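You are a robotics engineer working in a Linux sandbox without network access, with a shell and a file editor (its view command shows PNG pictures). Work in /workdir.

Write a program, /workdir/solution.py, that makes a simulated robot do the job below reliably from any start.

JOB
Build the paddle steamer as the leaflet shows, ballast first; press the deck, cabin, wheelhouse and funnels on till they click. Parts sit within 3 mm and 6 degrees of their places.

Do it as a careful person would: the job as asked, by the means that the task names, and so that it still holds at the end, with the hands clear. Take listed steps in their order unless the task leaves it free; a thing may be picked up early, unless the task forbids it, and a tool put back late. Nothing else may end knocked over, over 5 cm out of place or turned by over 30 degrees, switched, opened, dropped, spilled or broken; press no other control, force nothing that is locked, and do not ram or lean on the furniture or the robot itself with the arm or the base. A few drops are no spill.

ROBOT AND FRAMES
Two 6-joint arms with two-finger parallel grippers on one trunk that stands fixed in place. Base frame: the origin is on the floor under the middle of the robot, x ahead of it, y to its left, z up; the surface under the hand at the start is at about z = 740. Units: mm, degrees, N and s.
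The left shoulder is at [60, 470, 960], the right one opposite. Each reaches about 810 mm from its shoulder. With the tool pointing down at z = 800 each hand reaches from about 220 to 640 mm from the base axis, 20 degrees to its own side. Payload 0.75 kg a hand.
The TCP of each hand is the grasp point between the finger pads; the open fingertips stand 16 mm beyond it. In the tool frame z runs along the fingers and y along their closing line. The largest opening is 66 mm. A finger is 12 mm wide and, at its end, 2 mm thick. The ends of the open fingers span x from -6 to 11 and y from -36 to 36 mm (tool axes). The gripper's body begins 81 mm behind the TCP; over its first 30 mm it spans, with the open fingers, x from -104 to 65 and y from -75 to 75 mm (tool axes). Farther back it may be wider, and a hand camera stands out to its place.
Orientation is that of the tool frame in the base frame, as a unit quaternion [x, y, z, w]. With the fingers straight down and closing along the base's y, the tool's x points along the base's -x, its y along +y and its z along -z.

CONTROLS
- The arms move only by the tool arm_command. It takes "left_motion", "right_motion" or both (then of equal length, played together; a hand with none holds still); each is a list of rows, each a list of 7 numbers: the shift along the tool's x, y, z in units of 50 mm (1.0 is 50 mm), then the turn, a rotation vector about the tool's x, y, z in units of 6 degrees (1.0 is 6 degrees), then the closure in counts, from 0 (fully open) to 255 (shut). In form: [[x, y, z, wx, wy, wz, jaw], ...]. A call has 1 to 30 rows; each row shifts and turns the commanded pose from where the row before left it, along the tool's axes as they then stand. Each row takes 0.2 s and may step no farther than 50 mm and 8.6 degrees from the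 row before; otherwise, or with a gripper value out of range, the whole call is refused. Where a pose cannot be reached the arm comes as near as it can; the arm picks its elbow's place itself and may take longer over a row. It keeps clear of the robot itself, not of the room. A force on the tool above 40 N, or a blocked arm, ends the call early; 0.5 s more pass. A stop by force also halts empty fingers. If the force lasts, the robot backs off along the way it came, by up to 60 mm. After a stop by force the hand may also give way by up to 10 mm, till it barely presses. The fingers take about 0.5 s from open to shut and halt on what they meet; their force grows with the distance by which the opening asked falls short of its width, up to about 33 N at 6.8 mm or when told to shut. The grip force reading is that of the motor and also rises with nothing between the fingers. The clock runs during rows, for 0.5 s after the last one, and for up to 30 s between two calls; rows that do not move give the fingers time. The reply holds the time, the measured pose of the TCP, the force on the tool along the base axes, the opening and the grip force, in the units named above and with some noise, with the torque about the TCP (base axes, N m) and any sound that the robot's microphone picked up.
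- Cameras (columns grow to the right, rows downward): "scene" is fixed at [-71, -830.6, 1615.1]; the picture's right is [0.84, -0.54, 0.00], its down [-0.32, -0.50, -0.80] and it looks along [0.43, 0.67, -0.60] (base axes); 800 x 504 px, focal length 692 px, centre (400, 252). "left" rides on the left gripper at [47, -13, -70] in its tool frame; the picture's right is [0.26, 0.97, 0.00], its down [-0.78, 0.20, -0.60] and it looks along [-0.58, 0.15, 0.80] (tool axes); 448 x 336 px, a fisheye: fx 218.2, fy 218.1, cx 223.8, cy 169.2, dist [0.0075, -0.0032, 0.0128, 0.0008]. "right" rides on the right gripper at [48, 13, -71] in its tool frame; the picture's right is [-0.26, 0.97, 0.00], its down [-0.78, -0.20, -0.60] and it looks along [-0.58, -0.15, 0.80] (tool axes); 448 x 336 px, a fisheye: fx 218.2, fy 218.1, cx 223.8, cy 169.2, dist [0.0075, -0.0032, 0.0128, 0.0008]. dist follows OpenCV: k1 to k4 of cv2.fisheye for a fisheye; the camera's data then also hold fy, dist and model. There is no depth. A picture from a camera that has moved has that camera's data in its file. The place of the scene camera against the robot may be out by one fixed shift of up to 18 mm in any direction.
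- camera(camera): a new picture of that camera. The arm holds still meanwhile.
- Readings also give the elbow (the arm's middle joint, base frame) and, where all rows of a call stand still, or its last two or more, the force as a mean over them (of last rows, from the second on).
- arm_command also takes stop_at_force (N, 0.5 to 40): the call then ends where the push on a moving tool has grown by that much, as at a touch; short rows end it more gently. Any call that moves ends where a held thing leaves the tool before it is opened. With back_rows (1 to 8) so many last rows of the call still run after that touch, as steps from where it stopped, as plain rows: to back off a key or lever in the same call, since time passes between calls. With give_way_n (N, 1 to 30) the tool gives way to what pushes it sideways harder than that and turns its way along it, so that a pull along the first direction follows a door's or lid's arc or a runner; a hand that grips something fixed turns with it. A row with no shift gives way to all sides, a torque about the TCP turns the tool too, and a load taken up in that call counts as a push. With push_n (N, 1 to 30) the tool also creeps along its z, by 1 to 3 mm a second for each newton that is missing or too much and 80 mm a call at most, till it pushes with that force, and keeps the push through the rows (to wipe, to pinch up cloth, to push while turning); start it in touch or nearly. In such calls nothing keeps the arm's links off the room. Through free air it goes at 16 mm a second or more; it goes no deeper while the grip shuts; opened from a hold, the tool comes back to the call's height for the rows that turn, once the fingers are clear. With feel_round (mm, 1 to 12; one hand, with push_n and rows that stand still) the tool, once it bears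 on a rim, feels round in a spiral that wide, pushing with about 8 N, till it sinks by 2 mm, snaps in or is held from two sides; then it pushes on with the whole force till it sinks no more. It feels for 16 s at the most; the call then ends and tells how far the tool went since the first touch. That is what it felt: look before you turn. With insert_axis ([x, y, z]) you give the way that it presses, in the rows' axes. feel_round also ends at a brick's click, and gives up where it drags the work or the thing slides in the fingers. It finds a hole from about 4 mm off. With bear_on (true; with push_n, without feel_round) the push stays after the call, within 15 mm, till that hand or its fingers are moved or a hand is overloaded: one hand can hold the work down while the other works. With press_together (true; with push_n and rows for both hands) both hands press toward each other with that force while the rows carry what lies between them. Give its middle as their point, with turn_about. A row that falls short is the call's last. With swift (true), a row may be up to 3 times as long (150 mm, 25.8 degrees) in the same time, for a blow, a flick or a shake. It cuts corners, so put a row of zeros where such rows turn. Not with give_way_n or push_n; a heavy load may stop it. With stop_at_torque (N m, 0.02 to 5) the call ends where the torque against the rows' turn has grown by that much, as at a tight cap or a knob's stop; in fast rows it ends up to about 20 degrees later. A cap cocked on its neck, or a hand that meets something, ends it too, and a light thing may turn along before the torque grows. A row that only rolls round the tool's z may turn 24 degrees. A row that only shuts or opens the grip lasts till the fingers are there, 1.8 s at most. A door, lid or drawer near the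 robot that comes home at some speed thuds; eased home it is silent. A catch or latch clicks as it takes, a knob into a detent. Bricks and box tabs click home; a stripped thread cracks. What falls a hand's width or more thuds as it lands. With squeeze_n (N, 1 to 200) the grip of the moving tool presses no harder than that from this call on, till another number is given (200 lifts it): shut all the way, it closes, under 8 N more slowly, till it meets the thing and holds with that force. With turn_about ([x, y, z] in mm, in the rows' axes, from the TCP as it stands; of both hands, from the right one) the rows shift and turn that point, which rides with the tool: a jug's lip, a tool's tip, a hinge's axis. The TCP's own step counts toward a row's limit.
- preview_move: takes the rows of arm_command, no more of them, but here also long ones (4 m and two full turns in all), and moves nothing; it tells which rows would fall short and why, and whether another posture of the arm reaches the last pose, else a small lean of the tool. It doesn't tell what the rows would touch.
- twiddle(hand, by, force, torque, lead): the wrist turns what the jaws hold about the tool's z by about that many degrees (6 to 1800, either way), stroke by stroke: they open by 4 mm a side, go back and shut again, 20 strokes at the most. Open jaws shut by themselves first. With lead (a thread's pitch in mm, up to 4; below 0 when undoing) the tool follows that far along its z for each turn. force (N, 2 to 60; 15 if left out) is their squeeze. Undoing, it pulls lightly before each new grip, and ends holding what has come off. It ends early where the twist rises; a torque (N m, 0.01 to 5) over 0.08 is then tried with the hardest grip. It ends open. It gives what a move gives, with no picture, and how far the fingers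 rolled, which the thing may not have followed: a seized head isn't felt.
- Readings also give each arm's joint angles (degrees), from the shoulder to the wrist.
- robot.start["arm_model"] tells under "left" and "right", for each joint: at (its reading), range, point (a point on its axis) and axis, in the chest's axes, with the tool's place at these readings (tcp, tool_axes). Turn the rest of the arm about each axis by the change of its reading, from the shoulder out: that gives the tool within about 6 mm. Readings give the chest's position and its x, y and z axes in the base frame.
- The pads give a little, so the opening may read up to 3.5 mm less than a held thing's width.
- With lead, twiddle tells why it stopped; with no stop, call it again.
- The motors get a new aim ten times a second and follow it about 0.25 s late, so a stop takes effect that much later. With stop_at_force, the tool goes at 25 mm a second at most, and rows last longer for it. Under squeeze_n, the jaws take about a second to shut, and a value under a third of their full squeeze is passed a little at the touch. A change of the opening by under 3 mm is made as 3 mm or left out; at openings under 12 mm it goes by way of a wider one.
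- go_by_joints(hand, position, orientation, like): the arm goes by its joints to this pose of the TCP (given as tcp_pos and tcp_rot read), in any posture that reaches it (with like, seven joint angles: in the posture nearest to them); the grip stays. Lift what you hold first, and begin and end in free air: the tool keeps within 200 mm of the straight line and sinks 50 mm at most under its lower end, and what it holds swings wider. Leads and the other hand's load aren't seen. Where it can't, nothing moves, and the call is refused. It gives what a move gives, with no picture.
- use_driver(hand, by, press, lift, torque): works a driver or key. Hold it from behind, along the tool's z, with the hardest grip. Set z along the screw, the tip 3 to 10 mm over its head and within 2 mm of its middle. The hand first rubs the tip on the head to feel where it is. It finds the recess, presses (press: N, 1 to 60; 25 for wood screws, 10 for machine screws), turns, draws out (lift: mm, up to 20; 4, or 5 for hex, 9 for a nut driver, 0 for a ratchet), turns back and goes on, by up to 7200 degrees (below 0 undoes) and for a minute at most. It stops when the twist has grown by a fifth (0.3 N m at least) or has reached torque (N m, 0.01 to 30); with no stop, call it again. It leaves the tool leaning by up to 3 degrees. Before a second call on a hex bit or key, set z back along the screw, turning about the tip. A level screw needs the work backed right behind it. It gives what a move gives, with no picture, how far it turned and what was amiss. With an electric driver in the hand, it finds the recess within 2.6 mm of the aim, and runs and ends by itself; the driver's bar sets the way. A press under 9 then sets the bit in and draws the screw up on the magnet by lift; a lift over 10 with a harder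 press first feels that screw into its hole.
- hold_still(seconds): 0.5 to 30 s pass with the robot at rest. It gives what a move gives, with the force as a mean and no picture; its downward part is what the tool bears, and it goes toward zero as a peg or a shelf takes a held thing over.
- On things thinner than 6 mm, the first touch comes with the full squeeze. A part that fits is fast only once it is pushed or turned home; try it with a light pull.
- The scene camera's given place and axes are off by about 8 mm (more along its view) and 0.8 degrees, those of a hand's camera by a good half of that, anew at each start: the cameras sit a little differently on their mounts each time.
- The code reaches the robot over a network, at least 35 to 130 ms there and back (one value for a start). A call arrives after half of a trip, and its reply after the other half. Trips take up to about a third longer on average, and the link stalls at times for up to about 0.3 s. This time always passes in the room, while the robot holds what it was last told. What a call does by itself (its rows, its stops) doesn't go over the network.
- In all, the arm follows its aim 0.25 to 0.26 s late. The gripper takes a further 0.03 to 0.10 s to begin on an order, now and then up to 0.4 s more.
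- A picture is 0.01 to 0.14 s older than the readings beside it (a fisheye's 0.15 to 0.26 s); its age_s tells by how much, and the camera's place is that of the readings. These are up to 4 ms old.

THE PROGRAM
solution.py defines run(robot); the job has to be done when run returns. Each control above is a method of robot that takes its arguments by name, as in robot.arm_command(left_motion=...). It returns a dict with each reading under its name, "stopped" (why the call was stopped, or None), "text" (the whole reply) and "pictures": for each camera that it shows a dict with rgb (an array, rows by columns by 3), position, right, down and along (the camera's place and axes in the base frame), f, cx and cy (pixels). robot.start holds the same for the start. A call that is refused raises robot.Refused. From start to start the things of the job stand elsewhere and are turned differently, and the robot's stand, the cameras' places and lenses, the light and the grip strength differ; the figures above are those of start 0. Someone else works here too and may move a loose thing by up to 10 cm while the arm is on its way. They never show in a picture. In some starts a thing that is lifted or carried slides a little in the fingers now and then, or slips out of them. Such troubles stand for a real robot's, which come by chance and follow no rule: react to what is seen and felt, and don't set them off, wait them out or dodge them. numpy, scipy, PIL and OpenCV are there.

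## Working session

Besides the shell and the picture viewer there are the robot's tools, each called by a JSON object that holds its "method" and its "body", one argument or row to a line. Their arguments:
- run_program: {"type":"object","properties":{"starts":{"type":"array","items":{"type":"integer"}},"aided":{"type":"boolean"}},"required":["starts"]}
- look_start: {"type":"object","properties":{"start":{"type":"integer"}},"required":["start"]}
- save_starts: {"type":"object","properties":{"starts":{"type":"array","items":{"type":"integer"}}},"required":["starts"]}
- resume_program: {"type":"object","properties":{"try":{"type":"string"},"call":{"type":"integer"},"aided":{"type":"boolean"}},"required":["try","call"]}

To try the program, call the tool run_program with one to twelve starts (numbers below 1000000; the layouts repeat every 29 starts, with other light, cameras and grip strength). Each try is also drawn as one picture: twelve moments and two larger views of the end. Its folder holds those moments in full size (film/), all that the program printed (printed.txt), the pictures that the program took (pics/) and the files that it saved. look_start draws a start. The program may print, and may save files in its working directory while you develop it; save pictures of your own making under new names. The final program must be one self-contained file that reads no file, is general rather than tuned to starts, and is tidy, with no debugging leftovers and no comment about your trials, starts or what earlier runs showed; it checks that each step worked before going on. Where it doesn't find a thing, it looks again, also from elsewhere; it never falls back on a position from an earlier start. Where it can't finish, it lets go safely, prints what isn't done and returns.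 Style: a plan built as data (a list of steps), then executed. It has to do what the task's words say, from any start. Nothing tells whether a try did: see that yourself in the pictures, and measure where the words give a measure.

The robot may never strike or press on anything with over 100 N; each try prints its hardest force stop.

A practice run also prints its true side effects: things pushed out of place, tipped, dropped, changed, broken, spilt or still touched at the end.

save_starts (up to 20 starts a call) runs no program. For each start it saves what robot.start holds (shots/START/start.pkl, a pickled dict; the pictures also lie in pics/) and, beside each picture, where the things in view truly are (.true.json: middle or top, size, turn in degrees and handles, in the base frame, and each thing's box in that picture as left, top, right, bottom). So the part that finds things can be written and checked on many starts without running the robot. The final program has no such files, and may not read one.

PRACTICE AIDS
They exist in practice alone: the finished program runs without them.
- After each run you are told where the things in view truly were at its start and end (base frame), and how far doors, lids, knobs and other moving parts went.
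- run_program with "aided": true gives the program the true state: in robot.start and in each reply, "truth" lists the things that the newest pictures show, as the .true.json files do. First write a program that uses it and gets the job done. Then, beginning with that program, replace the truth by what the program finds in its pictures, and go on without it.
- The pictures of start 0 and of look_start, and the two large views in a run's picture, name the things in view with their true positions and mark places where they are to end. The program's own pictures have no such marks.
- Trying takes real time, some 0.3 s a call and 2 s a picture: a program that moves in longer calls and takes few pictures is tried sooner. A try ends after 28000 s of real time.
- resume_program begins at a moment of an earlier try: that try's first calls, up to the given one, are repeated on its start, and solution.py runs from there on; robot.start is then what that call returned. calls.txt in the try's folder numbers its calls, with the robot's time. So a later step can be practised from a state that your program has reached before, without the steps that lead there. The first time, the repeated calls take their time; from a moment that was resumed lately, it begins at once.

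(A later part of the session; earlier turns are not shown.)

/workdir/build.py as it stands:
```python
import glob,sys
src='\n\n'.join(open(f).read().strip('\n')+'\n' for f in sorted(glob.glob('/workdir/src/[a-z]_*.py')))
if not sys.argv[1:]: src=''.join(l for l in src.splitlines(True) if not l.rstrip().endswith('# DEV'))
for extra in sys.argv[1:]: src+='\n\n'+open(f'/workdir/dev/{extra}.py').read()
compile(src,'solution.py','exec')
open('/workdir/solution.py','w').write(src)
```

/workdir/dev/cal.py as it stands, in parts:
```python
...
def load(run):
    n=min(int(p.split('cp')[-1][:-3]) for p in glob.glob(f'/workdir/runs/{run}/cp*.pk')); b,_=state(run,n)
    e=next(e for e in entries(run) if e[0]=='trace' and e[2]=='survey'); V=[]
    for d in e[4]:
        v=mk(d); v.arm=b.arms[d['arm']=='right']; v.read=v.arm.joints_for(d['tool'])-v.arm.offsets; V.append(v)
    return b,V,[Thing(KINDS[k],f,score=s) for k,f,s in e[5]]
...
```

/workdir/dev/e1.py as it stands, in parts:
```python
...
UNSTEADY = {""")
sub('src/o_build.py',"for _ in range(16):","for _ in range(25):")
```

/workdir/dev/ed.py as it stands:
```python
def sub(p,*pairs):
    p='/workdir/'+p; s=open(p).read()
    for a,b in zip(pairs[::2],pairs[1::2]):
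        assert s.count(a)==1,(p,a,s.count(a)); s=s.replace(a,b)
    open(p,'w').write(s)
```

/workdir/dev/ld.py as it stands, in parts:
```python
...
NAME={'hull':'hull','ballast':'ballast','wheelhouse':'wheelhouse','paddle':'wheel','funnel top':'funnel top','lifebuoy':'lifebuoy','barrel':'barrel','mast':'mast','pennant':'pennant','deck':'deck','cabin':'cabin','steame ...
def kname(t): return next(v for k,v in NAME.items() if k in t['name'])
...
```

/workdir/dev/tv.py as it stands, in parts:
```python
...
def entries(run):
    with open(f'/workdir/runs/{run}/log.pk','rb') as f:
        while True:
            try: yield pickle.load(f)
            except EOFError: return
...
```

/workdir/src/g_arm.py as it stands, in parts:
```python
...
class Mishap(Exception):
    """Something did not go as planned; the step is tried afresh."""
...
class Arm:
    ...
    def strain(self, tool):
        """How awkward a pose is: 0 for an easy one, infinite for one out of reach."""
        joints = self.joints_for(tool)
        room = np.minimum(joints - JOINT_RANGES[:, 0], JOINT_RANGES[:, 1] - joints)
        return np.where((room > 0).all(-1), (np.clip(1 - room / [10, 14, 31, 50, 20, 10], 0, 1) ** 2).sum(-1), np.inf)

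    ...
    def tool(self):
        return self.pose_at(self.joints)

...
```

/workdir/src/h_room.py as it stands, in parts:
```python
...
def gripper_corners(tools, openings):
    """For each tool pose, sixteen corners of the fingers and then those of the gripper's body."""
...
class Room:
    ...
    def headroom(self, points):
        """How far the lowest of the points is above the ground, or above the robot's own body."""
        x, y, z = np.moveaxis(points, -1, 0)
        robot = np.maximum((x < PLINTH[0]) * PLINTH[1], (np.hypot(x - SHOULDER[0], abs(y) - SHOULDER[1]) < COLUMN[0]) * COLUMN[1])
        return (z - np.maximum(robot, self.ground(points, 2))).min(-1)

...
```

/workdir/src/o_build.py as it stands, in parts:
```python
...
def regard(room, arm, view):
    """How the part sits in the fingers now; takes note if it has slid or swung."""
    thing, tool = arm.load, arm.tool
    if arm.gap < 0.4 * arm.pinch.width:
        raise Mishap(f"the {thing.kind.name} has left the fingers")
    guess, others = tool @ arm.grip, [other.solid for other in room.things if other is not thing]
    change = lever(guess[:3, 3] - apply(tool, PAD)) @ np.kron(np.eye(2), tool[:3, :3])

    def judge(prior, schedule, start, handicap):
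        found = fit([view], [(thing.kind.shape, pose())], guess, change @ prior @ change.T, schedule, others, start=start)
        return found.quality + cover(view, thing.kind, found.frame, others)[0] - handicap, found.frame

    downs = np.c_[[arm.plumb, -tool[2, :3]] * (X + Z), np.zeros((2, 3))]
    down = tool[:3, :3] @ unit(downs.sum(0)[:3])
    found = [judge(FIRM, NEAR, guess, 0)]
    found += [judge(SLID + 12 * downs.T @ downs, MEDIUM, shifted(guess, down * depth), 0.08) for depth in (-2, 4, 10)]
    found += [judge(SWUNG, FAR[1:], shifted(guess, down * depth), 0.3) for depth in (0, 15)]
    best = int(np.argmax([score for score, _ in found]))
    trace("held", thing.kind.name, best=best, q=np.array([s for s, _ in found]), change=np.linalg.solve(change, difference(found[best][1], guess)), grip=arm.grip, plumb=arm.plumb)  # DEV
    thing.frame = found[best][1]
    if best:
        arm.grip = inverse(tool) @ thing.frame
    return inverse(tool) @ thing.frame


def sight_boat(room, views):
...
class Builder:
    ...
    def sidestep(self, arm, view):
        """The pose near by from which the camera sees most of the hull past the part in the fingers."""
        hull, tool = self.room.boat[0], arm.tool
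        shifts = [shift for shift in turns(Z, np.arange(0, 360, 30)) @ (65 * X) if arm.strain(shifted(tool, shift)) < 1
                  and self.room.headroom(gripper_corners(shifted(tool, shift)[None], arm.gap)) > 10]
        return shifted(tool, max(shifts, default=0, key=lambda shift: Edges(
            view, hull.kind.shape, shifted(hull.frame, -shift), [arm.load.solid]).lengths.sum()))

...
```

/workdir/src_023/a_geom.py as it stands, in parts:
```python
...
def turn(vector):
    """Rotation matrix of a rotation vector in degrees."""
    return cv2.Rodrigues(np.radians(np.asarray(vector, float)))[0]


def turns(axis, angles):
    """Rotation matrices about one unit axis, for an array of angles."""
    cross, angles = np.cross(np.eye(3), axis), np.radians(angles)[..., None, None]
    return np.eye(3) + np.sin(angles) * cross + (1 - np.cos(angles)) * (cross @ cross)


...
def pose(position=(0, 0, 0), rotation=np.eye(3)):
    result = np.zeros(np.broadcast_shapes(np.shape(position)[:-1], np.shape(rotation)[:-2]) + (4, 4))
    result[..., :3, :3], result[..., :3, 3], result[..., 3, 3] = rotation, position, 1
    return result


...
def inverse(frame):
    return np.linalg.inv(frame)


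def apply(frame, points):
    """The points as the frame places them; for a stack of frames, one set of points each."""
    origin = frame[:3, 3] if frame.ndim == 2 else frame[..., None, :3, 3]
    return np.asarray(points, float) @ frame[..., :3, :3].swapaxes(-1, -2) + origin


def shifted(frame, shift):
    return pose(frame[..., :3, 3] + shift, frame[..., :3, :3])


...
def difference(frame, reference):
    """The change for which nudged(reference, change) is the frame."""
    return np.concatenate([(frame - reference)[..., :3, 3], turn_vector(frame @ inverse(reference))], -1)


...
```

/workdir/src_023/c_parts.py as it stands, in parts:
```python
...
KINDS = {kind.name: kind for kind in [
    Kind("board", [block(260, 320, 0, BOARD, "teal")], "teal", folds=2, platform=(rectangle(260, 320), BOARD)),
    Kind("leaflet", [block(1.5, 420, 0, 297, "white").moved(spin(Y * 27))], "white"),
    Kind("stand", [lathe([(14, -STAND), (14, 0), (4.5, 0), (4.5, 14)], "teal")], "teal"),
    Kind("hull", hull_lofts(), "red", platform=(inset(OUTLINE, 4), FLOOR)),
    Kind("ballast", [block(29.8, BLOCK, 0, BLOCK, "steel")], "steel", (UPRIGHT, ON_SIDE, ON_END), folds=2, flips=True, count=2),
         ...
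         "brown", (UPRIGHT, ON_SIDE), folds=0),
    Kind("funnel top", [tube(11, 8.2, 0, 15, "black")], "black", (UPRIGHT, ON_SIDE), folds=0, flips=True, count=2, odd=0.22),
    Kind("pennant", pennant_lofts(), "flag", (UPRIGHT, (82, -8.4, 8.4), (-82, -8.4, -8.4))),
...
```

```bash
cd /workdir/dev; export OMP_NUM_THREADS=1 OPENBLAS_NUM_THREADS=1; python - <<'E'
from ed import *
sub('src/c_parts.py','odd=0.22','odd=0.31')
sub('src/o_build.py',"""        arm.grip = inverse(tool) @ thing.frame
    return""","""        arm.grip = inverse(tool) @ thing.frame
        if np.linalg.norm(difference(thing.frame, guess)[3:]) > 8:
            raise Mishap(f"the {thing.kind.name} has swung in the fingers")
    return""",
"""        hull, tool = self.room.boat[0], arm.tool
        shifts = [shift for shift in turns(Z, np.arange(0, 360, 30)) @ (65 * X) if arm.strain(shifted(tool, shift)) < 1
                  and self.room.headroom(gripper_corners(shifted(tool, shift)[None], arm.gap)) > 10]
""","""        hull, tool = self.room.boat[0], arm.tool
        points = np.vstack([gripper_corners(tool[None], arm.gap)[0], arm.load.skin])
        shifts = [shift for shift in turns(Z, np.arange(0, 360, 30)) @ (65 * X)
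                  if arm.strain(shifted(tool, shift)) < 1 and self.room.headroom(points + shift) > 15]
""")
E
cat > ok.py <<'E'
"""ok.py GLOB: the build against the truth last seen"""
from tv import *
import glob
REF={'ballast':[(10,0,754),(-63,0,754)],'wheel':[(-141,0,770)],'deck':[(0,0,781)],'barrel':[(44,22,792),(44,-22,792)],'lifebuoy':[(-88,24,783),(-88,-24,783)],'cabin':[(-24,0,800)],'funnel':[(-55,0,831),(-28,0,831)],'wheelhouse':[(4,0,823)],'mast':[(78,0,826)],'funnel top':[(-55,0,852),(-28,0,852)],'pennant':[(66,0,859)]}
for path in sorted(glob.glob('/workdir/runs/'+sys.argv[1])):
    run=os.path.basename(path); hull=None; seen={}; mish=[]; stops=0; n=0
    if not os.path.exists(path+'/log.pk'): continue
    for e in entries(run):
        if e[0]=='trace' and e[2]=='MISHAP': mish.append(e[3])
        if e[0]!='call': continue
        n=e[1]; T=[t for t in e[4].get('truth') or [] if 'centre' in t and any(k in t['name'] for k in NAME)]
        for t in T:
            if kname(t)=='hull': hull=pose([*t['centre'][:2],0],turn(Z*t['yaw']))@pose(24*X); hy=t['yaw']
        if hull is None: continue
        for t in T:
            k=kname(t)
            for i,r in enumerate(REF.get(k,())):
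                d=apply(inverse(hull),np.array(t['centre'],float))-r
                if np.linalg.norm(d[:2])<12 and abs(d[2])<25:
                    arc={'ballast':180,'wheel':180,'wheelhouse':180,'deck':360,'cabin':360,'pennant':360}.get(k); tilt=t.get('tilt',0)
                    tilt=min(tilt,180-tilt) if KINDS[k].flips else tilt
                    seen[k,i]=(n,d,(t['yaw']-hy+arc/2)%arc-arc/2 if arc else 0,0 if k=='wheel' else tilt)
    bad=[f'{k}{i}:unseen' for k in REF for i in range(len(REF[k])) if (k,i) not in seen]
    bad+=[f'{k}{i}@{m}:{d.round(1)} yaw{y:.0f} tilt{t:.0f}' for (k,i),(m,d,y,t) in seen.items() if np.linalg.norm(d)>2.4 or abs(y)>3.5 or t>3]
    old=[f'{k}{i}@{m}' for (k,i),(m,*_) in seen.items() if k!='ballast' and m<n-25]
    print(run,n,'OK' if not bad else bad,'old',old,len(mish),'mishaps')
E
python ok.py '02[3456]*'
```

```text
023_start30 738 OK old [] 3 mishaps
023_start31 764 OK old [] 0 mishaps
023_start35 726 ['funnel0:unseen'] old [] 2 mishaps
023_start44 809 ['funnel1:unseen'] old [] 0 mishaps
023_start52 766 ['funnel1:unseen'] old [] 0 mishaps
023_start54 455 ['lifebuoy1:unseen', 'cabin0:unseen', 'funnel0:unseen', 'funnel1:unseen', 'wheelhouse0:unseen', 'mast0:unseen', 'funnel top0:unseen', 'funnel top1:unseen', 'pennant0:unseen'] old [] 15 mishaps
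023_start56 750 ['funnel0:unseen'] old [] 0 mishaps
023_start57 724 ['funnel0:unseen'] old [] 2 mishaps
024_start29 696 OK old ['funnel0@517'] 0 mishaps
024_start33 652 ['funnel1:unseen', 'wheelhouse0:unseen', 'mast0:unseen', 'funnel top0:unseen', 'funnel top1:unseen', 'pennant0:unseen'] old [] 25 mishaps
024_start34 763 ['funnel1:unseen'] old [] 1 mishaps
024_start36 707 ['funnel0:unseen', 'funnel1:unseen', 'wheelhouse0:unseen', 'mast0:unseen', 'funnel top0:unseen', 'funnel top1:unseen', 'pennant0:unseen'] old [] 1 mishaps
024_start37 822 ['funnel1:unseen'] old [] 1 mishaps
024_start38 864 OK old [] 1 mishaps
024_start40 693 ['funnel1:unseen'] old [] 0 mishaps
024_start42 840 OK old [] 1 mishaps
025_start33 719 ['funnel1:unseen'] old [] 0 mishaps
026_start43 767 OK old [] 0 mishaps
026_start45 873 ['funnel1:unseen'] old [] 3 mishaps
026_start46 796 OK old [] 4 mishaps
026_start47 697 ['funnel1:unseen'] old [] 2 mishaps
026_start49 714 ['funnel1:unseen'] old [] 1 mishaps
026_start50 816 ['funnel0:unseen'] old [] 3 mishaps
026_start51 706 ['funnel1:unseen', 'lifebuoy0@706:[-1.6  2.1  0. ] yaw0 tilt0'] old [] 1 mishaps
026_start53 699 ['funnel0:unseen'] old [] 2 mishaps
026_start55 732 ['funnel0:unseen'] old [] 1 mishaps
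026_start65 764 ['funnel1:unseen'] old [] 0 mishaps
```

```bash
cd /workdir; sed -i "s/if (k,i) not in seen\]/if (k,i) not in seen and not (k=='funnel' and (k,1-i) in seen)]/" dev/ok.py; python build.py hook; cp -r src src_027
```

```text
(no output)
```

{"method": "run_program", "body": {
  "starts": [58,59,60,61,62,63,64,66,67,68,70,77],
  "aided": true
}}

```text
start 58: the program ran to its end; ended at 1371 s after 698 calls; force stops 0; side effects: none; picture: runs/027_start58/film.png
truly, at the start (base frame, mm): toy steamer hull middle [540.0, 2.0, 760.0], turned -152.0 degrees; ballast block middle [508.0, 385.0, 758.0], turned -94.0 degrees; ballast block middle [558.0, 307.0, 758.0], turned -20.0 degrees; paddle wheel middle [519.0, 481.0, 774.0], turned -94.0 degrees; funnel top middle [496.0, -137.0, 747.0], turned -128.0 degrees; toy lifebuoy middle [500.0, -195.0, 760.0], turned -90.0 degrees; toy barrel middle [308.0, -262.0, 754.0], turned 124.0 degrees; funnel top middle [580.0, -275.0, 755.0], turned -90.0 degrees; toy lifebuoy middle [500.0, -275.0, 760.0], turned -90.0 degrees; toy barrel middle [446.0, -198.0, 762.0], turned -27.0 degrees; toy mast middle [610.0, -360.0, 796.0], turned -90.0 degrees; toy pennant middle [372.0, -291.0, 751.0], turned 117.0 degrees; steamer deck middle [719.0, 394.0, 761.0], turned -94.0 degrees; steamer cabin middle [618.0, 458.0, 770.0], turned -94.0 degrees; wheelhouse middle [609.0, 328.0, 763.0], turned -94.0 degrees; steamer funnel middle [646.0, -236.0, 758.0], turned -175.0 degrees
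truly, at the end (base frame, mm): toy steamer hull middle [279.0, -20.0, 760.0], turned -90.0 degrees; paddle wheel middle [280.0, 97.0, 770.0], turned -90.0 degrees; funnel top middle [279.0, 11.0, 852.0], turned -112.0 degrees; toy lifebuoy middle [303.0, 44.0, 783.0], turned 45.0 degrees; toy barrel middle [300.0, -88.0, 792.0], turned -57.0 degrees; funnel top middle [278.0, -17.0, 852.0], turned 135.0 degrees; toy lifebuoy middle [256.0, 45.0, 783.0], turned 165.0 degrees; toy barrel middle [256.0, -88.0, 792.0], turned -41.0 degrees; steamer deck middle [279.0, -44.0, 781.0], turned -90.0 degrees; steamer cabin middle [279.0, -20.0, 800.0], turned -90.0 degrees; wheelhouse middle [279.0, -48.0, 823.0], turned -90.0 degrees; steamer funnel middle [279.0, -16.0, 831.0], turned 60.0 degrees; steamer funnel middle [279.0, 11.0, 831.0], turned -88.0 degrees; small toy parts board middle [540.0, -280.0, 751.0], turned -90.0 degrees; large toy parts board middle [619.0, 403.0, 746.0], turned -94.0 degrees
The paddle steamer is built.
calls 698 time 1371 cpu 127

start 59: the program ran to its end; ended at 1564 s after 796 calls; force stops 0; side effects: none; picture: runs/027_start59/film.png
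truly, at the start (base frame, mm): toy steamer hull middle [519.0, 18.0, 760.0], turned -150.0 degrees; ballast block middle [535.0, 274.0, 758.0], turned -87.0 degrees; ballast block middle [567.0, 194.0, 758.0], turned 97.0 degrees; paddle wheel middle [535.0, 371.0, 774.0], turned -87.0 degrees; funnel top middle [500.0, -241.0, 752.0], turned -159.0 degrees; toy lifebuoy middle [500.0, -295.0, 760.0], turned -90.0 degrees; toy barrel middle [340.0, -499.0, 754.0], turned -79.0 degrees; funnel top middle [580.0, -375.0, 755.0], turned -90.0 degrees; toy lifebuoy middle [500.0, -375.0, 760.0], turned -90.0 degrees; toy barrel middle [367.0, -445.0, 754.0], turned -153.0 degrees; toy mast middle [610.0, -460.0, 796.0], turned -90.0 degrees; toy pennant middle [402.0, -303.0, 759.0], turned -32.0 degrees; steamer deck middle [743.0, 308.0, 761.0], turned -87.0 degrees; steamer cabin middle [635.0, 360.0, 770.0], turned -87.0 degrees; wheelhouse middle [646.0, 200.0, 763.0], turned -42.0 degrees; steamer funnel middle [694.0, -344.0, 758.0], turned 95.0 degrees
truly, at the end (base frame, mm): toy steamer hull middle [273.0, -21.0, 760.0], turned -89.0 degrees; paddle wheel middle [271.0, 96.0, 770.0], turned -90.0 degrees; funnel top middle [272.0, 10.0, 852.0], turned 69.0 degrees; toy lifebuoy middle [248.0, 42.0, 783.0], turned 92.0 degrees; toy barrel middle [296.0, -89.0, 792.0], turned 118.0 degrees; funnel top middle [273.0, -17.0, 852.0], turned -105.0 degrees; toy lifebuoy middle [298.0, 43.0, 783.0], turned 32.0 degrees; toy barrel middle [252.0, -89.0, 792.0], turned -152.0 degrees; toy mast middle [274.0, -123.0, 826.0], turned 60.0 degrees; toy pennant middle [274.0, -111.0, 859.0], turned -90.0 degrees; steamer deck middle [273.0, -45.0, 781.0], turned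 -90.0 degrees; steamer cabin middle [273.0, -21.0, 800.0], turned -89.0 degrees; wheelhouse middle [273.0, -49.0, 823.0], turned -90.0 degrees; steamer funnel middle [273.0, -17.0, 831.0], turned -177.0 degrees; steamer funnel middle [273.0, 10.0, 831.0], turned -145.0 degrees; small toy parts board middle [540.0, -380.0, 751.0], turned -90.0 degrees
fore funnel: the funnel is not where it was
fore funnel: the right arm fell short: stopped in row 6 (right hand): the held thing left the tool; the
The paddle steamer is built.
calls 796 time 1564 cpu 132

start 60: the program ran to its end; ended at 1904 s after 977 calls; force stops 0; side effects: none; picture: runs/027_start60/film.png
truly, at the start (base frame, mm): toy steamer hull middle [509.0, -18.0, 760.0], turned -118.0 degrees; ballast block middle [523.0, 294.0, 758.0], turned -102.0 degrees; ballast block middle [524.0, 231.0, 758.0], turned -52.0 degrees; paddle wheel middle [548.0, 388.0, 774.0], turned -102.0 degrees; funnel top middle [577.0, -304.0, 755.0], turned -91.0 degrees; toy lifebuoy middle [497.0, -302.0, 760.0], turned -91.0 degrees; toy barrel middle [342.0, -481.0, 750.0], turned -94.0 degrees; funnel top middle [576.0, -384.0, 755.0], turned -91.0 degrees; toy lifebuoy middle [496.0, -382.0, 760.0], turned -91.0 degrees; toy barrel middle [349.0, -321.0, 750.0], turned 92.0 degrees; toy mast middle [605.0, -469.0, 796.0], turned -91.0 degrees; toy pennant middle [434.0, -382.0, 759.0], turned 5.0 degrees; steamer deck middle [734.0, 274.0, 761.0], turned -102.0 degrees; steamer cabin middle [642.0, 351.0, 770.0], turned -102.0 degrees; wheelhouse middle [625.0, 192.0, 763.0], turned 18.0 degrees; steamer funnel middle [647.0, -334.0, 758.0], turned -56.0 degrees
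truly, at the end (base frame, mm): toy steamer hull middle [276.0, -16.0, 760.0], turned -91.0 degrees; paddle wheel middle [279.0, 101.0, 770.0], turned 89.0 degrees; funnel top middle [277.0, 15.0, 852.0], turned -48.0 degrees; toy lifebuoy middle [253.0, 48.0, 783.0], turned 45.0 degrees; toy barrel middle [253.0, -82.0, 792.0], turned 16.0 degrees; funnel top middle [276.0, -11.0, 852.0], turned 118.0 degrees; toy lifebuoy middle [302.0, 47.0, 783.0], turned -152.0 degrees; toy barrel middle [296.0, -84.0, 792.0], turned -80.0 degrees; toy mast middle [274.0, -118.0, 826.0], turned 145.0 degrees; toy pennant middle [274.0, -106.0, 859.0], turned -92.0 degrees; steamer deck middle [276.0, -40.0, 781.0], turned -91.0 degrees; steamer cabin middle [276.0, -16.0, 800.0], turned -91.0 degrees; wheelhouse middle [276.0, -44.0, 823.0], turned -92.0 degrees; steamer funnel middle [277.0, 15.0, 831.0], turned 60.0 degrees; steamer funnel middle [276.0, -12.0, 831.0], turned -151.0 degrees; small toy parts board middle [536.0, -389.0, 751.0], turned -91.0 degrees
aft funnel: the fingers missed the funnel
aft funnel: the right arm fell short: stopped in row 12 (right hand): the held thing left the tool; th
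fore funnel: the fingers missed the funnel
fore funnel: the fingers missed the funnel
fore funnel: the fingers missed the funnel
fore funnel: the right arm fell short: stopped in row 15 (right hand): the held thing left the tool; th
pennant: the right arm fell short: stopped in row 21 (right hand): the held thing left the tool; th
The paddle steamer is built.
calls 977 time 1904 cpu 167

start 61: the program ran to its end; ended at 1783 s after 921 calls; force stops 0; side effects: none; picture: runs/027_start61/film.png
truly, at the start (base frame, mm): toy steamer hull middle [490.0, 67.0, 760.0], turned -148.0 degrees; ballast block middle [460.0, 494.0, 750.0], turned -99.0 degrees; ballast block middle [521.0, 324.0, 758.0], turned 86.0 degrees; paddle wheel middle [543.0, 446.0, 774.0], turned -90.0 degrees; funnel top middle [561.0, -211.0, 755.0], turned 116.0 degrees; toy lifebuoy middle [500.0, -195.0, 760.0], turned -90.0 degrees; toy barrel middle [427.0, -366.0, 762.0], turned 57.0 degrees; funnel top middle [624.0, -203.0, 755.0], turned 151.0 degrees; toy lifebuoy middle [500.0, -275.0, 760.0], turned -90.0 degrees; toy barrel middle [355.0, -392.0, 750.0], turned -83.0 degrees; toy mast middle [610.0, -360.0, 796.0], turned -90.0 degrees; toy pennant middle [363.0, -273.0, 744.0], turned 82.0 degrees; steamer deck middle [749.0, 373.0, 761.0], turned -90.0 degrees; steamer cabin middle [643.0, 430.0, 770.0], turned -90.0 degrees; wheelhouse middle [612.0, 288.0, 763.0], turned 25.0 degrees; steamer funnel middle [663.0, -234.0, 758.0], turned -112.0 degrees
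truly, at the end (base frame, mm): toy steamer hull middle [279.0, -22.0, 760.0], turned -89.0 degrees; paddle wheel middle [278.0, 95.0, 770.0], turned -90.0 degrees; toy lifebuoy middle [302.0, 42.0, 783.0], turned 46.0 degrees; toy barrel middle [257.0, -89.0, 792.0], turned -106.0 degrees; toy lifebuoy middle [254.0, 43.0, 783.0], turned -45.0 degrees; toy barrel middle [302.0, -89.0, 792.0], turned 72.0 degrees; toy mast middle [280.0, -123.0, 826.0], turned 79.0 degrees; toy pennant middle [280.0, -111.0, 859.0], turned -90.0 degrees; steamer deck middle [279.0, -46.0, 781.0], turned -89.0 degrees; steamer cabin middle [278.0, -22.0, 800.0], turned -89.0 degrees; wheelhouse middle [279.0, -50.0, 823.0], turned -89.0 degrees; steamer funnel middle [278.0, 9.0, 831.0], turned -77.0 degrees; steamer funnel middle [278.0, -18.0, 831.0], turned 16.0 degrees; small toy parts board middle [541.0, -279.0, 751.0], turned -90.0 degrees; large toy parts board middle [649.0, 375.0, 746.0], turned -90.0 degrees
fore ballast: the left arm fell short: stopped in row 10 (left hand): the held thing left the tool; the 
fore ballast: the ballast is not where it was
pennant: the fingers missed the pennant
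pennant: the fingers missed the pennant
pennant: the fingers missed the pennant
pennant: the fingers missed the pennant
pennant: the fingers missed the pennant
pennant: the fingers missed the pennant
The paddle steamer is built.
calls 921 time 1783 cpu 137

start 62: the program ran to its end; ended at 1353 s after 668 calls; force stops 0; side effects: none; picture: runs/027_start62/film.png
truly, at the start (base frame, mm): toy steamer hull middle [482.0, 13.0, 760.0], turned -48.0 degrees; ballast block middle [540.0, 338.0, 758.0], turned -81.0 degrees; ballast block middle [540.0, 286.0, 758.0], turned 3.0 degrees; paddle wheel middle [530.0, 434.0, 774.0], turned -81.0 degrees; funnel top middle [580.0, -195.0, 755.0], turned -90.0 degrees; toy lifebuoy middle [500.0, -195.0, 760.0], turned -90.0 degrees; toy barrel middle [491.0, -424.0, 754.0], turned 88.0 degrees; funnel top middle [580.0, -275.0, 755.0], turned -90.0 degrees; toy lifebuoy middle [500.0, -275.0, 760.0], turned -90.0 degrees; toy barrel middle [241.0, -314.0, 754.0], turned 51.0 degrees; toy mast middle [610.0, -360.0, 796.0], turned -90.0 degrees; toy pennant middle [433.0, -338.0, 759.0], turned -169.0 degrees; steamer deck middle [744.0, 393.0, 761.0], turned -81.0 degrees; steamer cabin middle [631.0, 433.0, 770.0], turned -81.0 degrees; wheelhouse middle [614.0, 270.0, 763.0], turned -53.0 degrees; steamer funnel middle [572.0, -238.0, 758.0], turned -69.0 degrees
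truly, at the end (base frame, mm): toy steamer hull middle [281.0, -21.0, 760.0], turned -90.0 degrees; paddle wheel middle [281.0, 95.0, 770.0], turned 89.0 degrees; funnel top middle [579.0, -195.0, 755.0], turned -90.0 degrees; toy lifebuoy middle [256.0, 43.0, 783.0], turned 91.0 degrees; toy barrel middle [258.0, -90.0, 792.0], turned -16.0 degrees; funnel top middle [579.0, -275.0, 755.0], turned -90.0 degrees; toy lifebuoy middle [305.0, 43.0, 783.0], turned 15.0 degrees; toy barrel middle [303.0, -89.0, 792.0], turned -38.0 degrees; toy mast middle [609.0, -360.0, 796.0], turned -90.0 degrees; toy pennant middle [433.0, -338.0, 759.0], turned -169.0 degrees; steamer deck middle [281.0, -45.0, 781.0], turned -90.0 degrees; steamer cabin middle [281.0, -21.0, 800.0], turned -90.0 degrees; wheelhouse middle [614.0, 270.0, 763.0], turned -53.0 degrees; steamer funnel middle [281.0, 10.0, 831.0], turned -76.0 degrees; steamer funnel middle [722.0, -222.0, 750.0], turned 46.0 degrees; small toy parts board middle [539.0, -280.0, 751.0], turned -90.0 degrees
fore funnel: the fingers missed the funnel
fore funnel: the funnel cannot be gripped where it lies
fore funnel: the funnel cannot be gripped where it lies
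fore funnel: the funnel cannot be gripped where it lies
fore funnel: the funnel cannot be gripped where it lies
fore funnel: the funnel cannot be gripped where it lies
fore funnel: the funnel cannot be gripped where it lies
fore funnel: the funnel cannot be gripped where it lies
fore funnel: the funnel cannot be gripped where it lies
fore funnel: the funnel cannot be gripped where it lies
fore funnel: the funnel cannot be gripped where it lies
fore funnel: the funnel cannot be gripped where it lies
fore funnel: the funnel cannot be gripped where it lies
fore funnel: the funnel cannot be gripped where it lies
fore funnel: the funnel cannot be gripped where it lies
fore funnel: the funnel cannot be gripped where it lies
fore funnel: the funnel cannot be gripped where it lies
fore funnel: the funnel cannot be gripped where it lies
fore funnel: the funnel cannot be gripped where it lies
fore funnel: the funnel cannot be gripped where it lies
fore funnel: the funnel cannot be gripped where it lies
fore funnel: the funnel cannot be gripped where it lies
fore funnel: the funnel cannot be gripped where it lies
fore funnel: the funnel cannot be gripped where it lies
fore funnel: the funnel cannot be gripped where it lies
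Stopping: the fore funnel could not be fitted.
Not done: fore funnel, wheelhouse, mast, aft funnel top, fore funnel top, pennant
calls 668 time 1353 cpu 168

start 63: the program ran to its end; ended at 1471 s after 771 calls; force stops 0; side effects: none; picture: runs/027_start63/film.png
truly, at the start (base frame, mm): toy steamer hull middle [531.0, 35.0, 760.0], turned 16.0 degrees; ballast block middle [559.0, 309.0, 758.0], turned 174.0 degrees; ballast block middle [498.0, 236.0, 750.0], turned 45.0 degrees; paddle wheel middle [528.0, 482.0, 774.0], turned -91.0 degrees; funnel top middle [597.0, -233.0, 755.0], turned 80.0 degrees; toy lifebuoy middle [500.0, -195.0, 760.0], turned -90.0 degrees; toy barrel middle [402.0, -397.0, 762.0], turned -163.0 degrees; funnel top middle [580.0, -275.0, 755.0], turned -90.0 degrees; toy lifebuoy middle [500.0, -275.0, 760.0], turned -90.0 degrees; toy barrel middle [458.0, -327.0, 762.0], turned -117.0 degrees; toy mast middle [610.0, -360.0, 796.0], turned -90.0 degrees; toy pennant middle [309.0, -225.0, 751.0], turned -144.0 degrees; steamer deck middle [732.0, 406.0, 761.0], turned -91.0 degrees; steamer cabin middle [628.0, 465.0, 770.0], turned -91.0 degrees; wheelhouse middle [656.0, 305.0, 763.0], turned -3.0 degrees; steamer funnel middle [663.0, -217.0, 758.0], turned -93.0 degrees
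truly, at the end (base frame, mm): toy steamer hull middle [282.0, -11.0, 760.0], turned -91.0 degrees; paddle wheel middle [285.0, 105.0, 770.0], turned 88.0 degrees; funnel top middle [283.0, 19.0, 852.0], turned 165.0 degrees; toy lifebuoy middle [259.0, 53.0, 783.0], turned 104.0 degrees; toy barrel middle [259.0, -78.0, 792.0], turned 106.0 degrees; funnel top middle [282.0, -8.0, 852.0], turned -124.0 degrees; toy lifebuoy middle [308.0, 53.0, 783.0], turned 74.0 degrees; toy mast middle [280.0, -113.0, 826.0], turned -169.0 degrees; toy pennant middle [280.0, -101.0, 859.0], turned -92.0 degrees; steamer deck middle [282.0, -35.0, 781.0], turned -91.0 degrees; steamer cabin middle [282.0, -11.0, 800.0], turned -91.0 degrees; wheelhouse middle [281.0, -39.0, 823.0], turned -91.0 degrees; steamer funnel middle [283.0, 20.0, 831.0], turned 28.0 degrees; steamer funnel middle [282.0, -7.0, 831.0], turned 174.0 degrees; small toy parts board middle [538.0, -280.0, 751.0], turned -90.0 degrees; large toy parts board middle [632.0, 410.0, 746.0], turned -91.0 degrees
hull: the hull is not where it was
deck: the left arm fell short: stopped in row 5 (left hand): the held thing left the tool; the c
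The paddle steamer is built.
calls 771 time 1471 cpu 117

start 64: the program ran to its end; ended at 1462 s after 761 calls; force stops 0; side effects: none; picture: runs/027_start64/film.png
truly, at the start (base frame, mm): toy steamer hull middle [553.0, 100.0, 760.0], turned 100.0 degrees; ballast block middle [518.0, 399.0, 758.0], turned -98.0 degrees; ballast block middle [547.0, 312.0, 758.0], turned 109.0 degrees; paddle wheel middle [536.0, 494.0, 774.0], turned -98.0 degrees; funnel top middle [580.0, -195.0, 755.0], turned -90.0 degrees; toy lifebuoy middle [500.0, -195.0, 760.0], turned -90.0 degrees; toy barrel middle [277.0, -297.0, 754.0], turned 80.0 degrees; funnel top middle [609.0, -232.0, 755.0], turned -4.0 degrees; toy lifebuoy middle [500.0, -275.0, 760.0], turned -90.0 degrees; toy barrel middle [433.0, -388.0, 762.0], turned -145.0 degrees; toy mast middle [610.0, -360.0, 796.0], turned -90.0 degrees; toy pennant middle [219.0, -200.0, 751.0], turned -177.0 degrees; steamer deck middle [729.0, 392.0, 761.0], turned -98.0 degrees; steamer cabin middle [633.0, 463.0, 770.0], turned -98.0 degrees; wheelhouse middle [485.0, 278.0, 758.0], turned -107.0 degrees; steamer funnel middle [662.0, -232.0, 758.0], turned -31.0 degrees
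truly, at the end (base frame, mm): toy steamer hull middle [287.0, -12.0, 760.0], turned -90.0 degrees; paddle wheel middle [286.0, 105.0, 770.0], turned -90.0 degrees; funnel top middle [286.0, -8.0, 852.0], turned -30.0 degrees; toy lifebuoy middle [263.0, 53.0, 783.0], turned -69.0 degrees; toy barrel middle [265.0, -79.0, 792.0], turned 51.0 degrees; funnel top middle [286.0, 19.0, 852.0], turned -5.0 degrees; toy lifebuoy middle [310.0, 51.0, 783.0], turned 165.0 degrees; toy barrel middle [309.0, -80.0, 792.0], turned -68.0 degrees; toy pennant middle [287.0, -102.0, 859.0], turned -90.0 degrees; steamer deck middle [287.0, -36.0, 781.0], turned -90.0 degrees; steamer cabin middle [287.0, -12.0, 800.0], turned -90.0 degrees; wheelhouse middle [287.0, -40.0, 823.0], turned 90.0 degrees; steamer funnel middle [287.0, -8.0, 831.0], turned -153.0 degrees; steamer funnel middle [287.0, 19.0, 831.0], turned -87.0 degrees; small toy parts board middle [540.0, -280.0, 751.0], turned -90.0 degrees; large toy parts board middle [630.0, 408.0, 746.0], turned -98.0 degrees
aft ballast: the left arm fell short: stopped in row 6 (left hand): the held thing left the tool; the c
The paddle steamer is built.
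calls 761 time 1462 cpu 128

start 66: the program ran to its end; ended at 1530 s after 818 calls; force stops 3, the hardest at 41 N; side effects: none; picture: runs/027_start66/film.png
truly, at the start (base frame, mm): toy steamer hull middle [517.0, 13.0, 760.0], turned 29.0 degrees; ballast block middle [494.0, 348.0, 758.0], turned -7.0 degrees; ballast block middle [491.0, 298.0, 756.0], turned 39.0 degrees; paddle wheel middle [543.0, 501.0, 774.0], turned -103.0 degrees; funnel top middle [563.0, -231.0, 755.0], turned -42.0 degrees; toy lifebuoy middle [500.0, -195.0, 760.0], turned -90.0 degrees; toy barrel middle [341.0, -193.0, 754.0], turned 0.0 degrees; funnel top middle [618.0, -227.0, 755.0], turned -88.0 degrees; toy lifebuoy middle [500.0, -275.0, 760.0], turned -90.0 degrees; toy barrel middle [264.0, -261.0, 754.0], turned 73.0 degrees; toy mast middle [610.0, -360.0, 796.0], turned -90.0 degrees; toy pennant middle [511.0, -423.0, 751.0], turned 176.0 degrees; steamer deck middle [726.0, 385.0, 761.0], turned -103.0 degrees; steamer cabin middle [636.0, 463.0, 770.0], turned -103.0 degrees; wheelhouse middle [610.0, 319.0, 763.0], turned 112.0 degrees; steamer funnel middle [498.0, -121.0, 750.0], turned 107.0 degrees
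truly, at the end (base frame, mm): toy steamer hull middle [274.0, 7.0, 760.0], turned -90.0 degrees; paddle wheel middle [274.0, 124.0, 770.0], turned 90.0 degrees; funnel top middle [274.0, 11.0, 852.0], turned -51.0 degrees; toy lifebuoy middle [250.0, 73.0, 783.0], turned -89.0 degrees; toy barrel middle [252.0, -60.0, 792.0], turned -46.0 degrees; funnel top middle [274.0, 38.0, 852.0], turned 41.0 degrees; toy lifebuoy middle [298.0, 70.0, 783.0], turned 60.0 degrees; toy barrel middle [296.0, -61.0, 792.0], turned -4.0 degrees; toy mast middle [274.0, -95.0, 826.0], turned 136.0 degrees; steamer deck middle [274.0, -17.0, 781.0], turned -90.0 degrees; steamer cabin middle [274.0, 7.0, 800.0], turned -90.0 degrees; wheelhouse middle [274.0, -21.0, 823.0], turned 90.0 degrees; steamer funnel middle [274.0, 11.0, 831.0], turned 64.0 degrees; steamer funnel middle [274.0, 38.0, 831.0], turned 46.0 degrees; small toy parts board middle [540.0, -280.0, 751.0], turned -90.0 degrees; large toy parts board middle [629.0, 409.0, 746.0], turned -103.0 degrees
wheelhouse: the wheelhouse does not go home
wheelhouse: the wheelhouse does not go home
wheelhouse: the wheelhouse does not go home
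wheelhouse: the wheelhouse does not go home
The paddle steamer is built.
calls 818 time 1530 cpu 132

start 67: the program ran to its end; ended at 1491 s after 753 calls; force stops 0; side effects: none; picture: runs/027_start67/film.png
truly, at the start (base frame, mm): toy steamer hull middle [495.0, 39.0, 760.0], turned -9.0 degrees; ballast block middle [498.0, 360.0, 758.0], turned -106.0 degrees; ballast block middle [515.0, 300.0, 758.0], turned 17.0 degrees; paddle wheel middle [529.0, 451.0, 774.0], turned -106.0 degrees; funnel top middle [580.0, -245.0, 755.0], turned -90.0 degrees; toy lifebuoy middle [500.0, -245.0, 760.0], turned -90.0 degrees; toy barrel middle [470.0, -395.0, 762.0], turned -17.0 degrees; funnel top middle [542.0, -277.0, 755.0], turned -168.0 degrees; toy lifebuoy middle [500.0, -325.0, 760.0], turned -90.0 degrees; toy barrel middle [349.0, -396.0, 750.0], turned -90.0 degrees; toy mast middle [610.0, -410.0, 796.0], turned -90.0 degrees; toy pennant middle [459.0, -249.0, 759.0], turned 89.0 degrees; steamer deck middle [707.0, 325.0, 761.0], turned -106.0 degrees; steamer cabin middle [621.0, 409.0, 770.0], turned -106.0 degrees; wheelhouse middle [584.0, 268.0, 763.0], turned 158.0 degrees; steamer funnel middle [660.0, -245.0, 771.0], turned -90.0 degrees
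truly, at the end (base frame, mm): toy steamer hull middle [276.0, -11.0, 760.0], turned -91.0 degrees; paddle wheel middle [278.0, 106.0, 770.0], turned 89.0 degrees; funnel top middle [276.0, -7.0, 852.0], turned -5.0 degrees; toy lifebuoy middle [254.0, 53.0, 783.0], turned -153.0 degrees; toy barrel middle [297.0, -79.0, 792.0], turned -141.0 degrees; funnel top middle [277.0, 19.0, 852.0], turned -174.0 degrees; toy lifebuoy middle [301.0, 54.0, 783.0], turned 103.0 degrees; toy barrel middle [252.0, -79.0, 792.0], turned -177.0 degrees; toy mast middle [274.0, -113.0, 826.0], turned 80.0 degrees; toy pennant middle [274.0, -101.0, 859.0], turned -92.0 degrees; steamer deck middle [275.0, -35.0, 781.0], turned -91.0 degrees; steamer cabin middle [276.0, -11.0, 800.0], turned -91.0 degrees; wheelhouse middle [275.0, -39.0, 823.0], turned 88.0 degrees; steamer funnel middle [277.0, 20.0, 831.0], turned 28.0 degrees; steamer funnel middle [276.0, -7.0, 831.0], turned -65.0 degrees; small toy parts board middle [540.0, -346.0, 751.0], turned -93.0 degrees
hull: the left arm fell short: stopped in row 14 (left hand): the held thing left the tool; the 
The paddle steamer is built.
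calls 753 time 1491 cpu 135

start 68: the program ran to its end; ended at 1239 s after 653 calls; force stops 0; side effects: none; picture: runs/027_start68/film.png
truly, at the start (base frame, mm): toy steamer hull middle [476.0, 96.0, 760.0], turned -168.0 degrees; ballast block middle [529.0, 337.0, 758.0], turned -91.0 degrees; ballast block middle [528.0, 267.0, 758.0], turned -91.0 degrees; paddle wheel middle [535.0, 434.0, 774.0], turned -91.0 degrees; funnel top middle [611.0, -195.0, 755.0], turned 105.0 degrees; toy lifebuoy middle [500.0, -195.0, 760.0], turned -90.0 degrees; toy barrel middle [457.0, -215.0, 762.0], turned 55.0 degrees; funnel top middle [575.0, -238.0, 755.0], turned -5.0 degrees; toy lifebuoy middle [500.0, -275.0, 760.0], turned -90.0 degrees; toy barrel middle [466.0, -409.0, 762.0], turned -54.0 degrees; toy mast middle [610.0, -360.0, 796.0], turned -90.0 degrees; toy pennant middle [393.0, -324.0, 759.0], turned -25.0 degrees; steamer deck middle [739.0, 358.0, 761.0], turned -91.0 degrees; steamer cabin middle [473.0, 508.0, 766.0], turned -169.0 degrees; wheelhouse middle [603.0, 271.0, 763.0], turned 119.0 degrees; steamer funnel middle [679.0, -208.0, 758.0], turned 72.0 degrees
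truly, at the end (base frame, mm): toy steamer hull middle [266.0, -14.0, 760.0], turned -90.0 degrees; paddle wheel middle [265.0, 103.0, 770.0], turned -90.0 degrees; funnel top middle [266.0, -10.0, 852.0], turned 179.0 degrees; toy lifebuoy middle [290.0, 51.0, 783.0], turned 16.0 degrees; toy barrel middle [244.0, -82.0, 792.0], turned 24.0 degrees; funnel top middle [266.0, 17.0, 852.0], turned 85.0 degrees; toy lifebuoy middle [242.0, 51.0, 783.0], turned 76.0 degrees; toy barrel middle [288.0, -81.0, 792.0], turned 140.0 degrees; toy mast middle [266.0, -116.0, 826.0], turned -163.0 degrees; toy pennant middle [266.0, -104.0, 859.0], turned -90.0 degrees; steamer deck middle [266.0, -38.0, 781.0], turned -90.0 degrees; steamer cabin middle [266.0, -14.0, 800.0], turned -90.0 degrees; wheelhouse middle [266.0, -42.0, 823.0], turned 90.0 degrees; steamer funnel middle [266.0, 17.0, 831.0], turned -120.0 degrees; steamer funnel middle [266.0, -10.0, 831.0], turned 3.0 degrees; small toy parts board middle [541.0, -280.0, 751.0], turned -90.0 degrees
The paddle steamer is built.
calls 653 time 1239 cpu 104

start 70: the program ran to its end; ended at 1715 s after 853 calls; force stops 0; side effects: none; picture: runs/027_start70/film.png
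truly, at the start (base frame, mm): toy steamer hull middle [456.0, -116.0, 760.0], turned -28.0 degrees; ballast block middle [494.0, 423.0, 750.0], turned 156.0 degrees; ballast block middle [510.0, 170.0, 758.0], turned -90.0 degrees; paddle wheel middle [515.0, 336.0, 774.0], turned -90.0 degrees; funnel top middle [635.0, -341.0, 755.0], turned 97.0 degrees; toy lifebuoy middle [500.0, -295.0, 760.0], turned -90.0 degrees; toy barrel middle [455.0, -318.0, 762.0], turned 24.0 degrees; funnel top middle [617.0, -297.0, 755.0], turned -108.0 degrees; toy lifebuoy middle [500.0, -375.0, 760.0], turned -90.0 degrees; toy barrel middle [392.0, -401.0, 762.0], turned -38.0 degrees; toy mast middle [610.0, -460.0, 796.0], turned -90.0 degrees; toy pennant middle [366.0, -481.0, 744.0], turned -104.0 degrees; steamer deck middle [720.0, 263.0, 761.0], turned -90.0 degrees; steamer cabin middle [615.0, 320.0, 770.0], turned -90.0 degrees; wheelhouse middle [615.0, 190.0, 763.0], turned -90.0 degrees; steamer funnel middle [660.0, -295.0, 771.0], turned -90.0 degrees
truly, at the end (base frame, mm): toy steamer hull middle [277.0, -21.0, 760.0], turned -90.0 degrees; paddle wheel middle [278.0, 96.0, 770.0], turned -90.0 degrees; funnel top middle [277.0, -17.0, 852.0], turned -34.0 degrees; toy lifebuoy middle [301.0, 43.0, 783.0], turned 61.0 degrees; toy barrel middle [255.0, -89.0, 792.0], turned -95.0 degrees; funnel top middle [277.0, 10.0, 852.0], turned -16.0 degrees; toy lifebuoy middle [254.0, 44.0, 783.0], turned 90.0 degrees; toy barrel middle [299.0, -88.0, 792.0], turned 142.0 degrees; toy pennant middle [277.0, -111.0, 859.0], turned -91.0 degrees; steamer deck middle [277.0, -45.0, 781.0], turned -90.0 degrees; steamer cabin middle [277.0, -21.0, 800.0],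 turned -90.0 degrees; wheelhouse middle [277.0, -49.0, 823.0], turned -90.0 degrees; steamer funnel middle [277.0, -17.0, 831.0], turned 1.0 degrees; steamer funnel middle [277.0, 10.0, 831.0], turned 179.0 degrees; small toy parts board middle [540.0, -380.0, 751.0], turned -90.0 degrees; large toy parts board middle [620.0, 265.0, 746.0], turned -90.0 degrees
pennant: the pennant is not where it was
pennant: the fingers missed the pennant
pennant: the pennant has swung in the fingers
pennant: the fingers missed the pennant
The paddle steamer is built.
calls 853 time 1715 cpu 135

start 77: the program ran to its end; ended at 1449 s after 761 calls; force stops 0; side effects: none; picture: runs/027_start77/film.png
truly, at the start (base frame, mm): toy steamer hull middle [506.0, 72.0, 760.0], turned -33.0 degrees; ballast block middle [559.0, 278.0, 758.0], turned -176.0 degrees; ballast block middle [496.0, 262.0, 758.0], turned -74.0 degrees; paddle wheel middle [540.0, 458.0, 774.0], turned -96.0 degrees; funnel top middle [580.0, -195.0, 755.0], turned -90.0 degrees; toy lifebuoy middle [500.0, -195.0, 760.0], turned -90.0 degrees; toy barrel middle [447.0, -188.0, 762.0], turned 111.0 degrees; funnel top middle [493.0, -155.0, 755.0], turned -92.0 degrees; toy lifebuoy middle [500.0, -275.0, 760.0], turned -90.0 degrees; toy barrel middle [460.0, -433.0, 754.0], turned -38.0 degrees; toy mast middle [610.0, -360.0, 796.0], turned -90.0 degrees; toy pennant middle [390.0, -441.0, 744.0], turned 42.0 degrees; steamer deck middle [737.0, 364.0, 761.0], turned -96.0 degrees; steamer cabin middle [638.0, 432.0, 770.0], turned -96.0 degrees; wheelhouse middle [447.0, 509.0, 755.0], turned -152.0 degrees; steamer funnel middle [680.0, -224.0, 758.0], turned -171.0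 degrees
truly, at the end (base frame, mm): toy steamer hull middle [277.0, -17.0, 760.0], turned -91.0 degrees; paddle wheel middle [280.0, 100.0, 770.0], turned 89.0 degrees; funnel top middle [277.0, -13.0, 852.0], turned -35.0 degrees; toy lifebuoy middle [303.0, 47.0, 783.0], turned 59.0 degrees; toy barrel middle [253.0, -84.0, 792.0], turned 19.0 degrees; funnel top middle [278.0, 15.0, 852.0], turned -78.0 degrees; toy lifebuoy middle [254.0, 48.0, 783.0], turned 44.0 degrees; toy barrel middle [297.0, -85.0, 792.0], turned 37.0 degrees; toy mast middle [275.0, -119.0, 826.0], turned -46.0 degrees; toy pennant middle [275.0, -107.0, 859.0], turned -92.0 degrees; steamer deck middle [276.0, -41.0, 781.0], turned -91.0 degrees; steamer cabin middle [277.0, -17.0, 800.0], turned -91.0 degrees; wheelhouse middle [276.0, -45.0, 823.0], turned -91.0 degrees; steamer funnel middle [278.0, 14.0, 831.0], turned 166.0 degrees; steamer funnel middle [277.0, -13.0, 831.0], turned -23.0 degrees; small toy parts board middle [540.0, -280.0, 751.0], turned -90.0 degrees
fore funnel top: the right arm fell short: stopped in row 5 (right hand): the held thing left the tool; the
The paddle steamer is built.
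calls 761 time 1449 cpu 132
```

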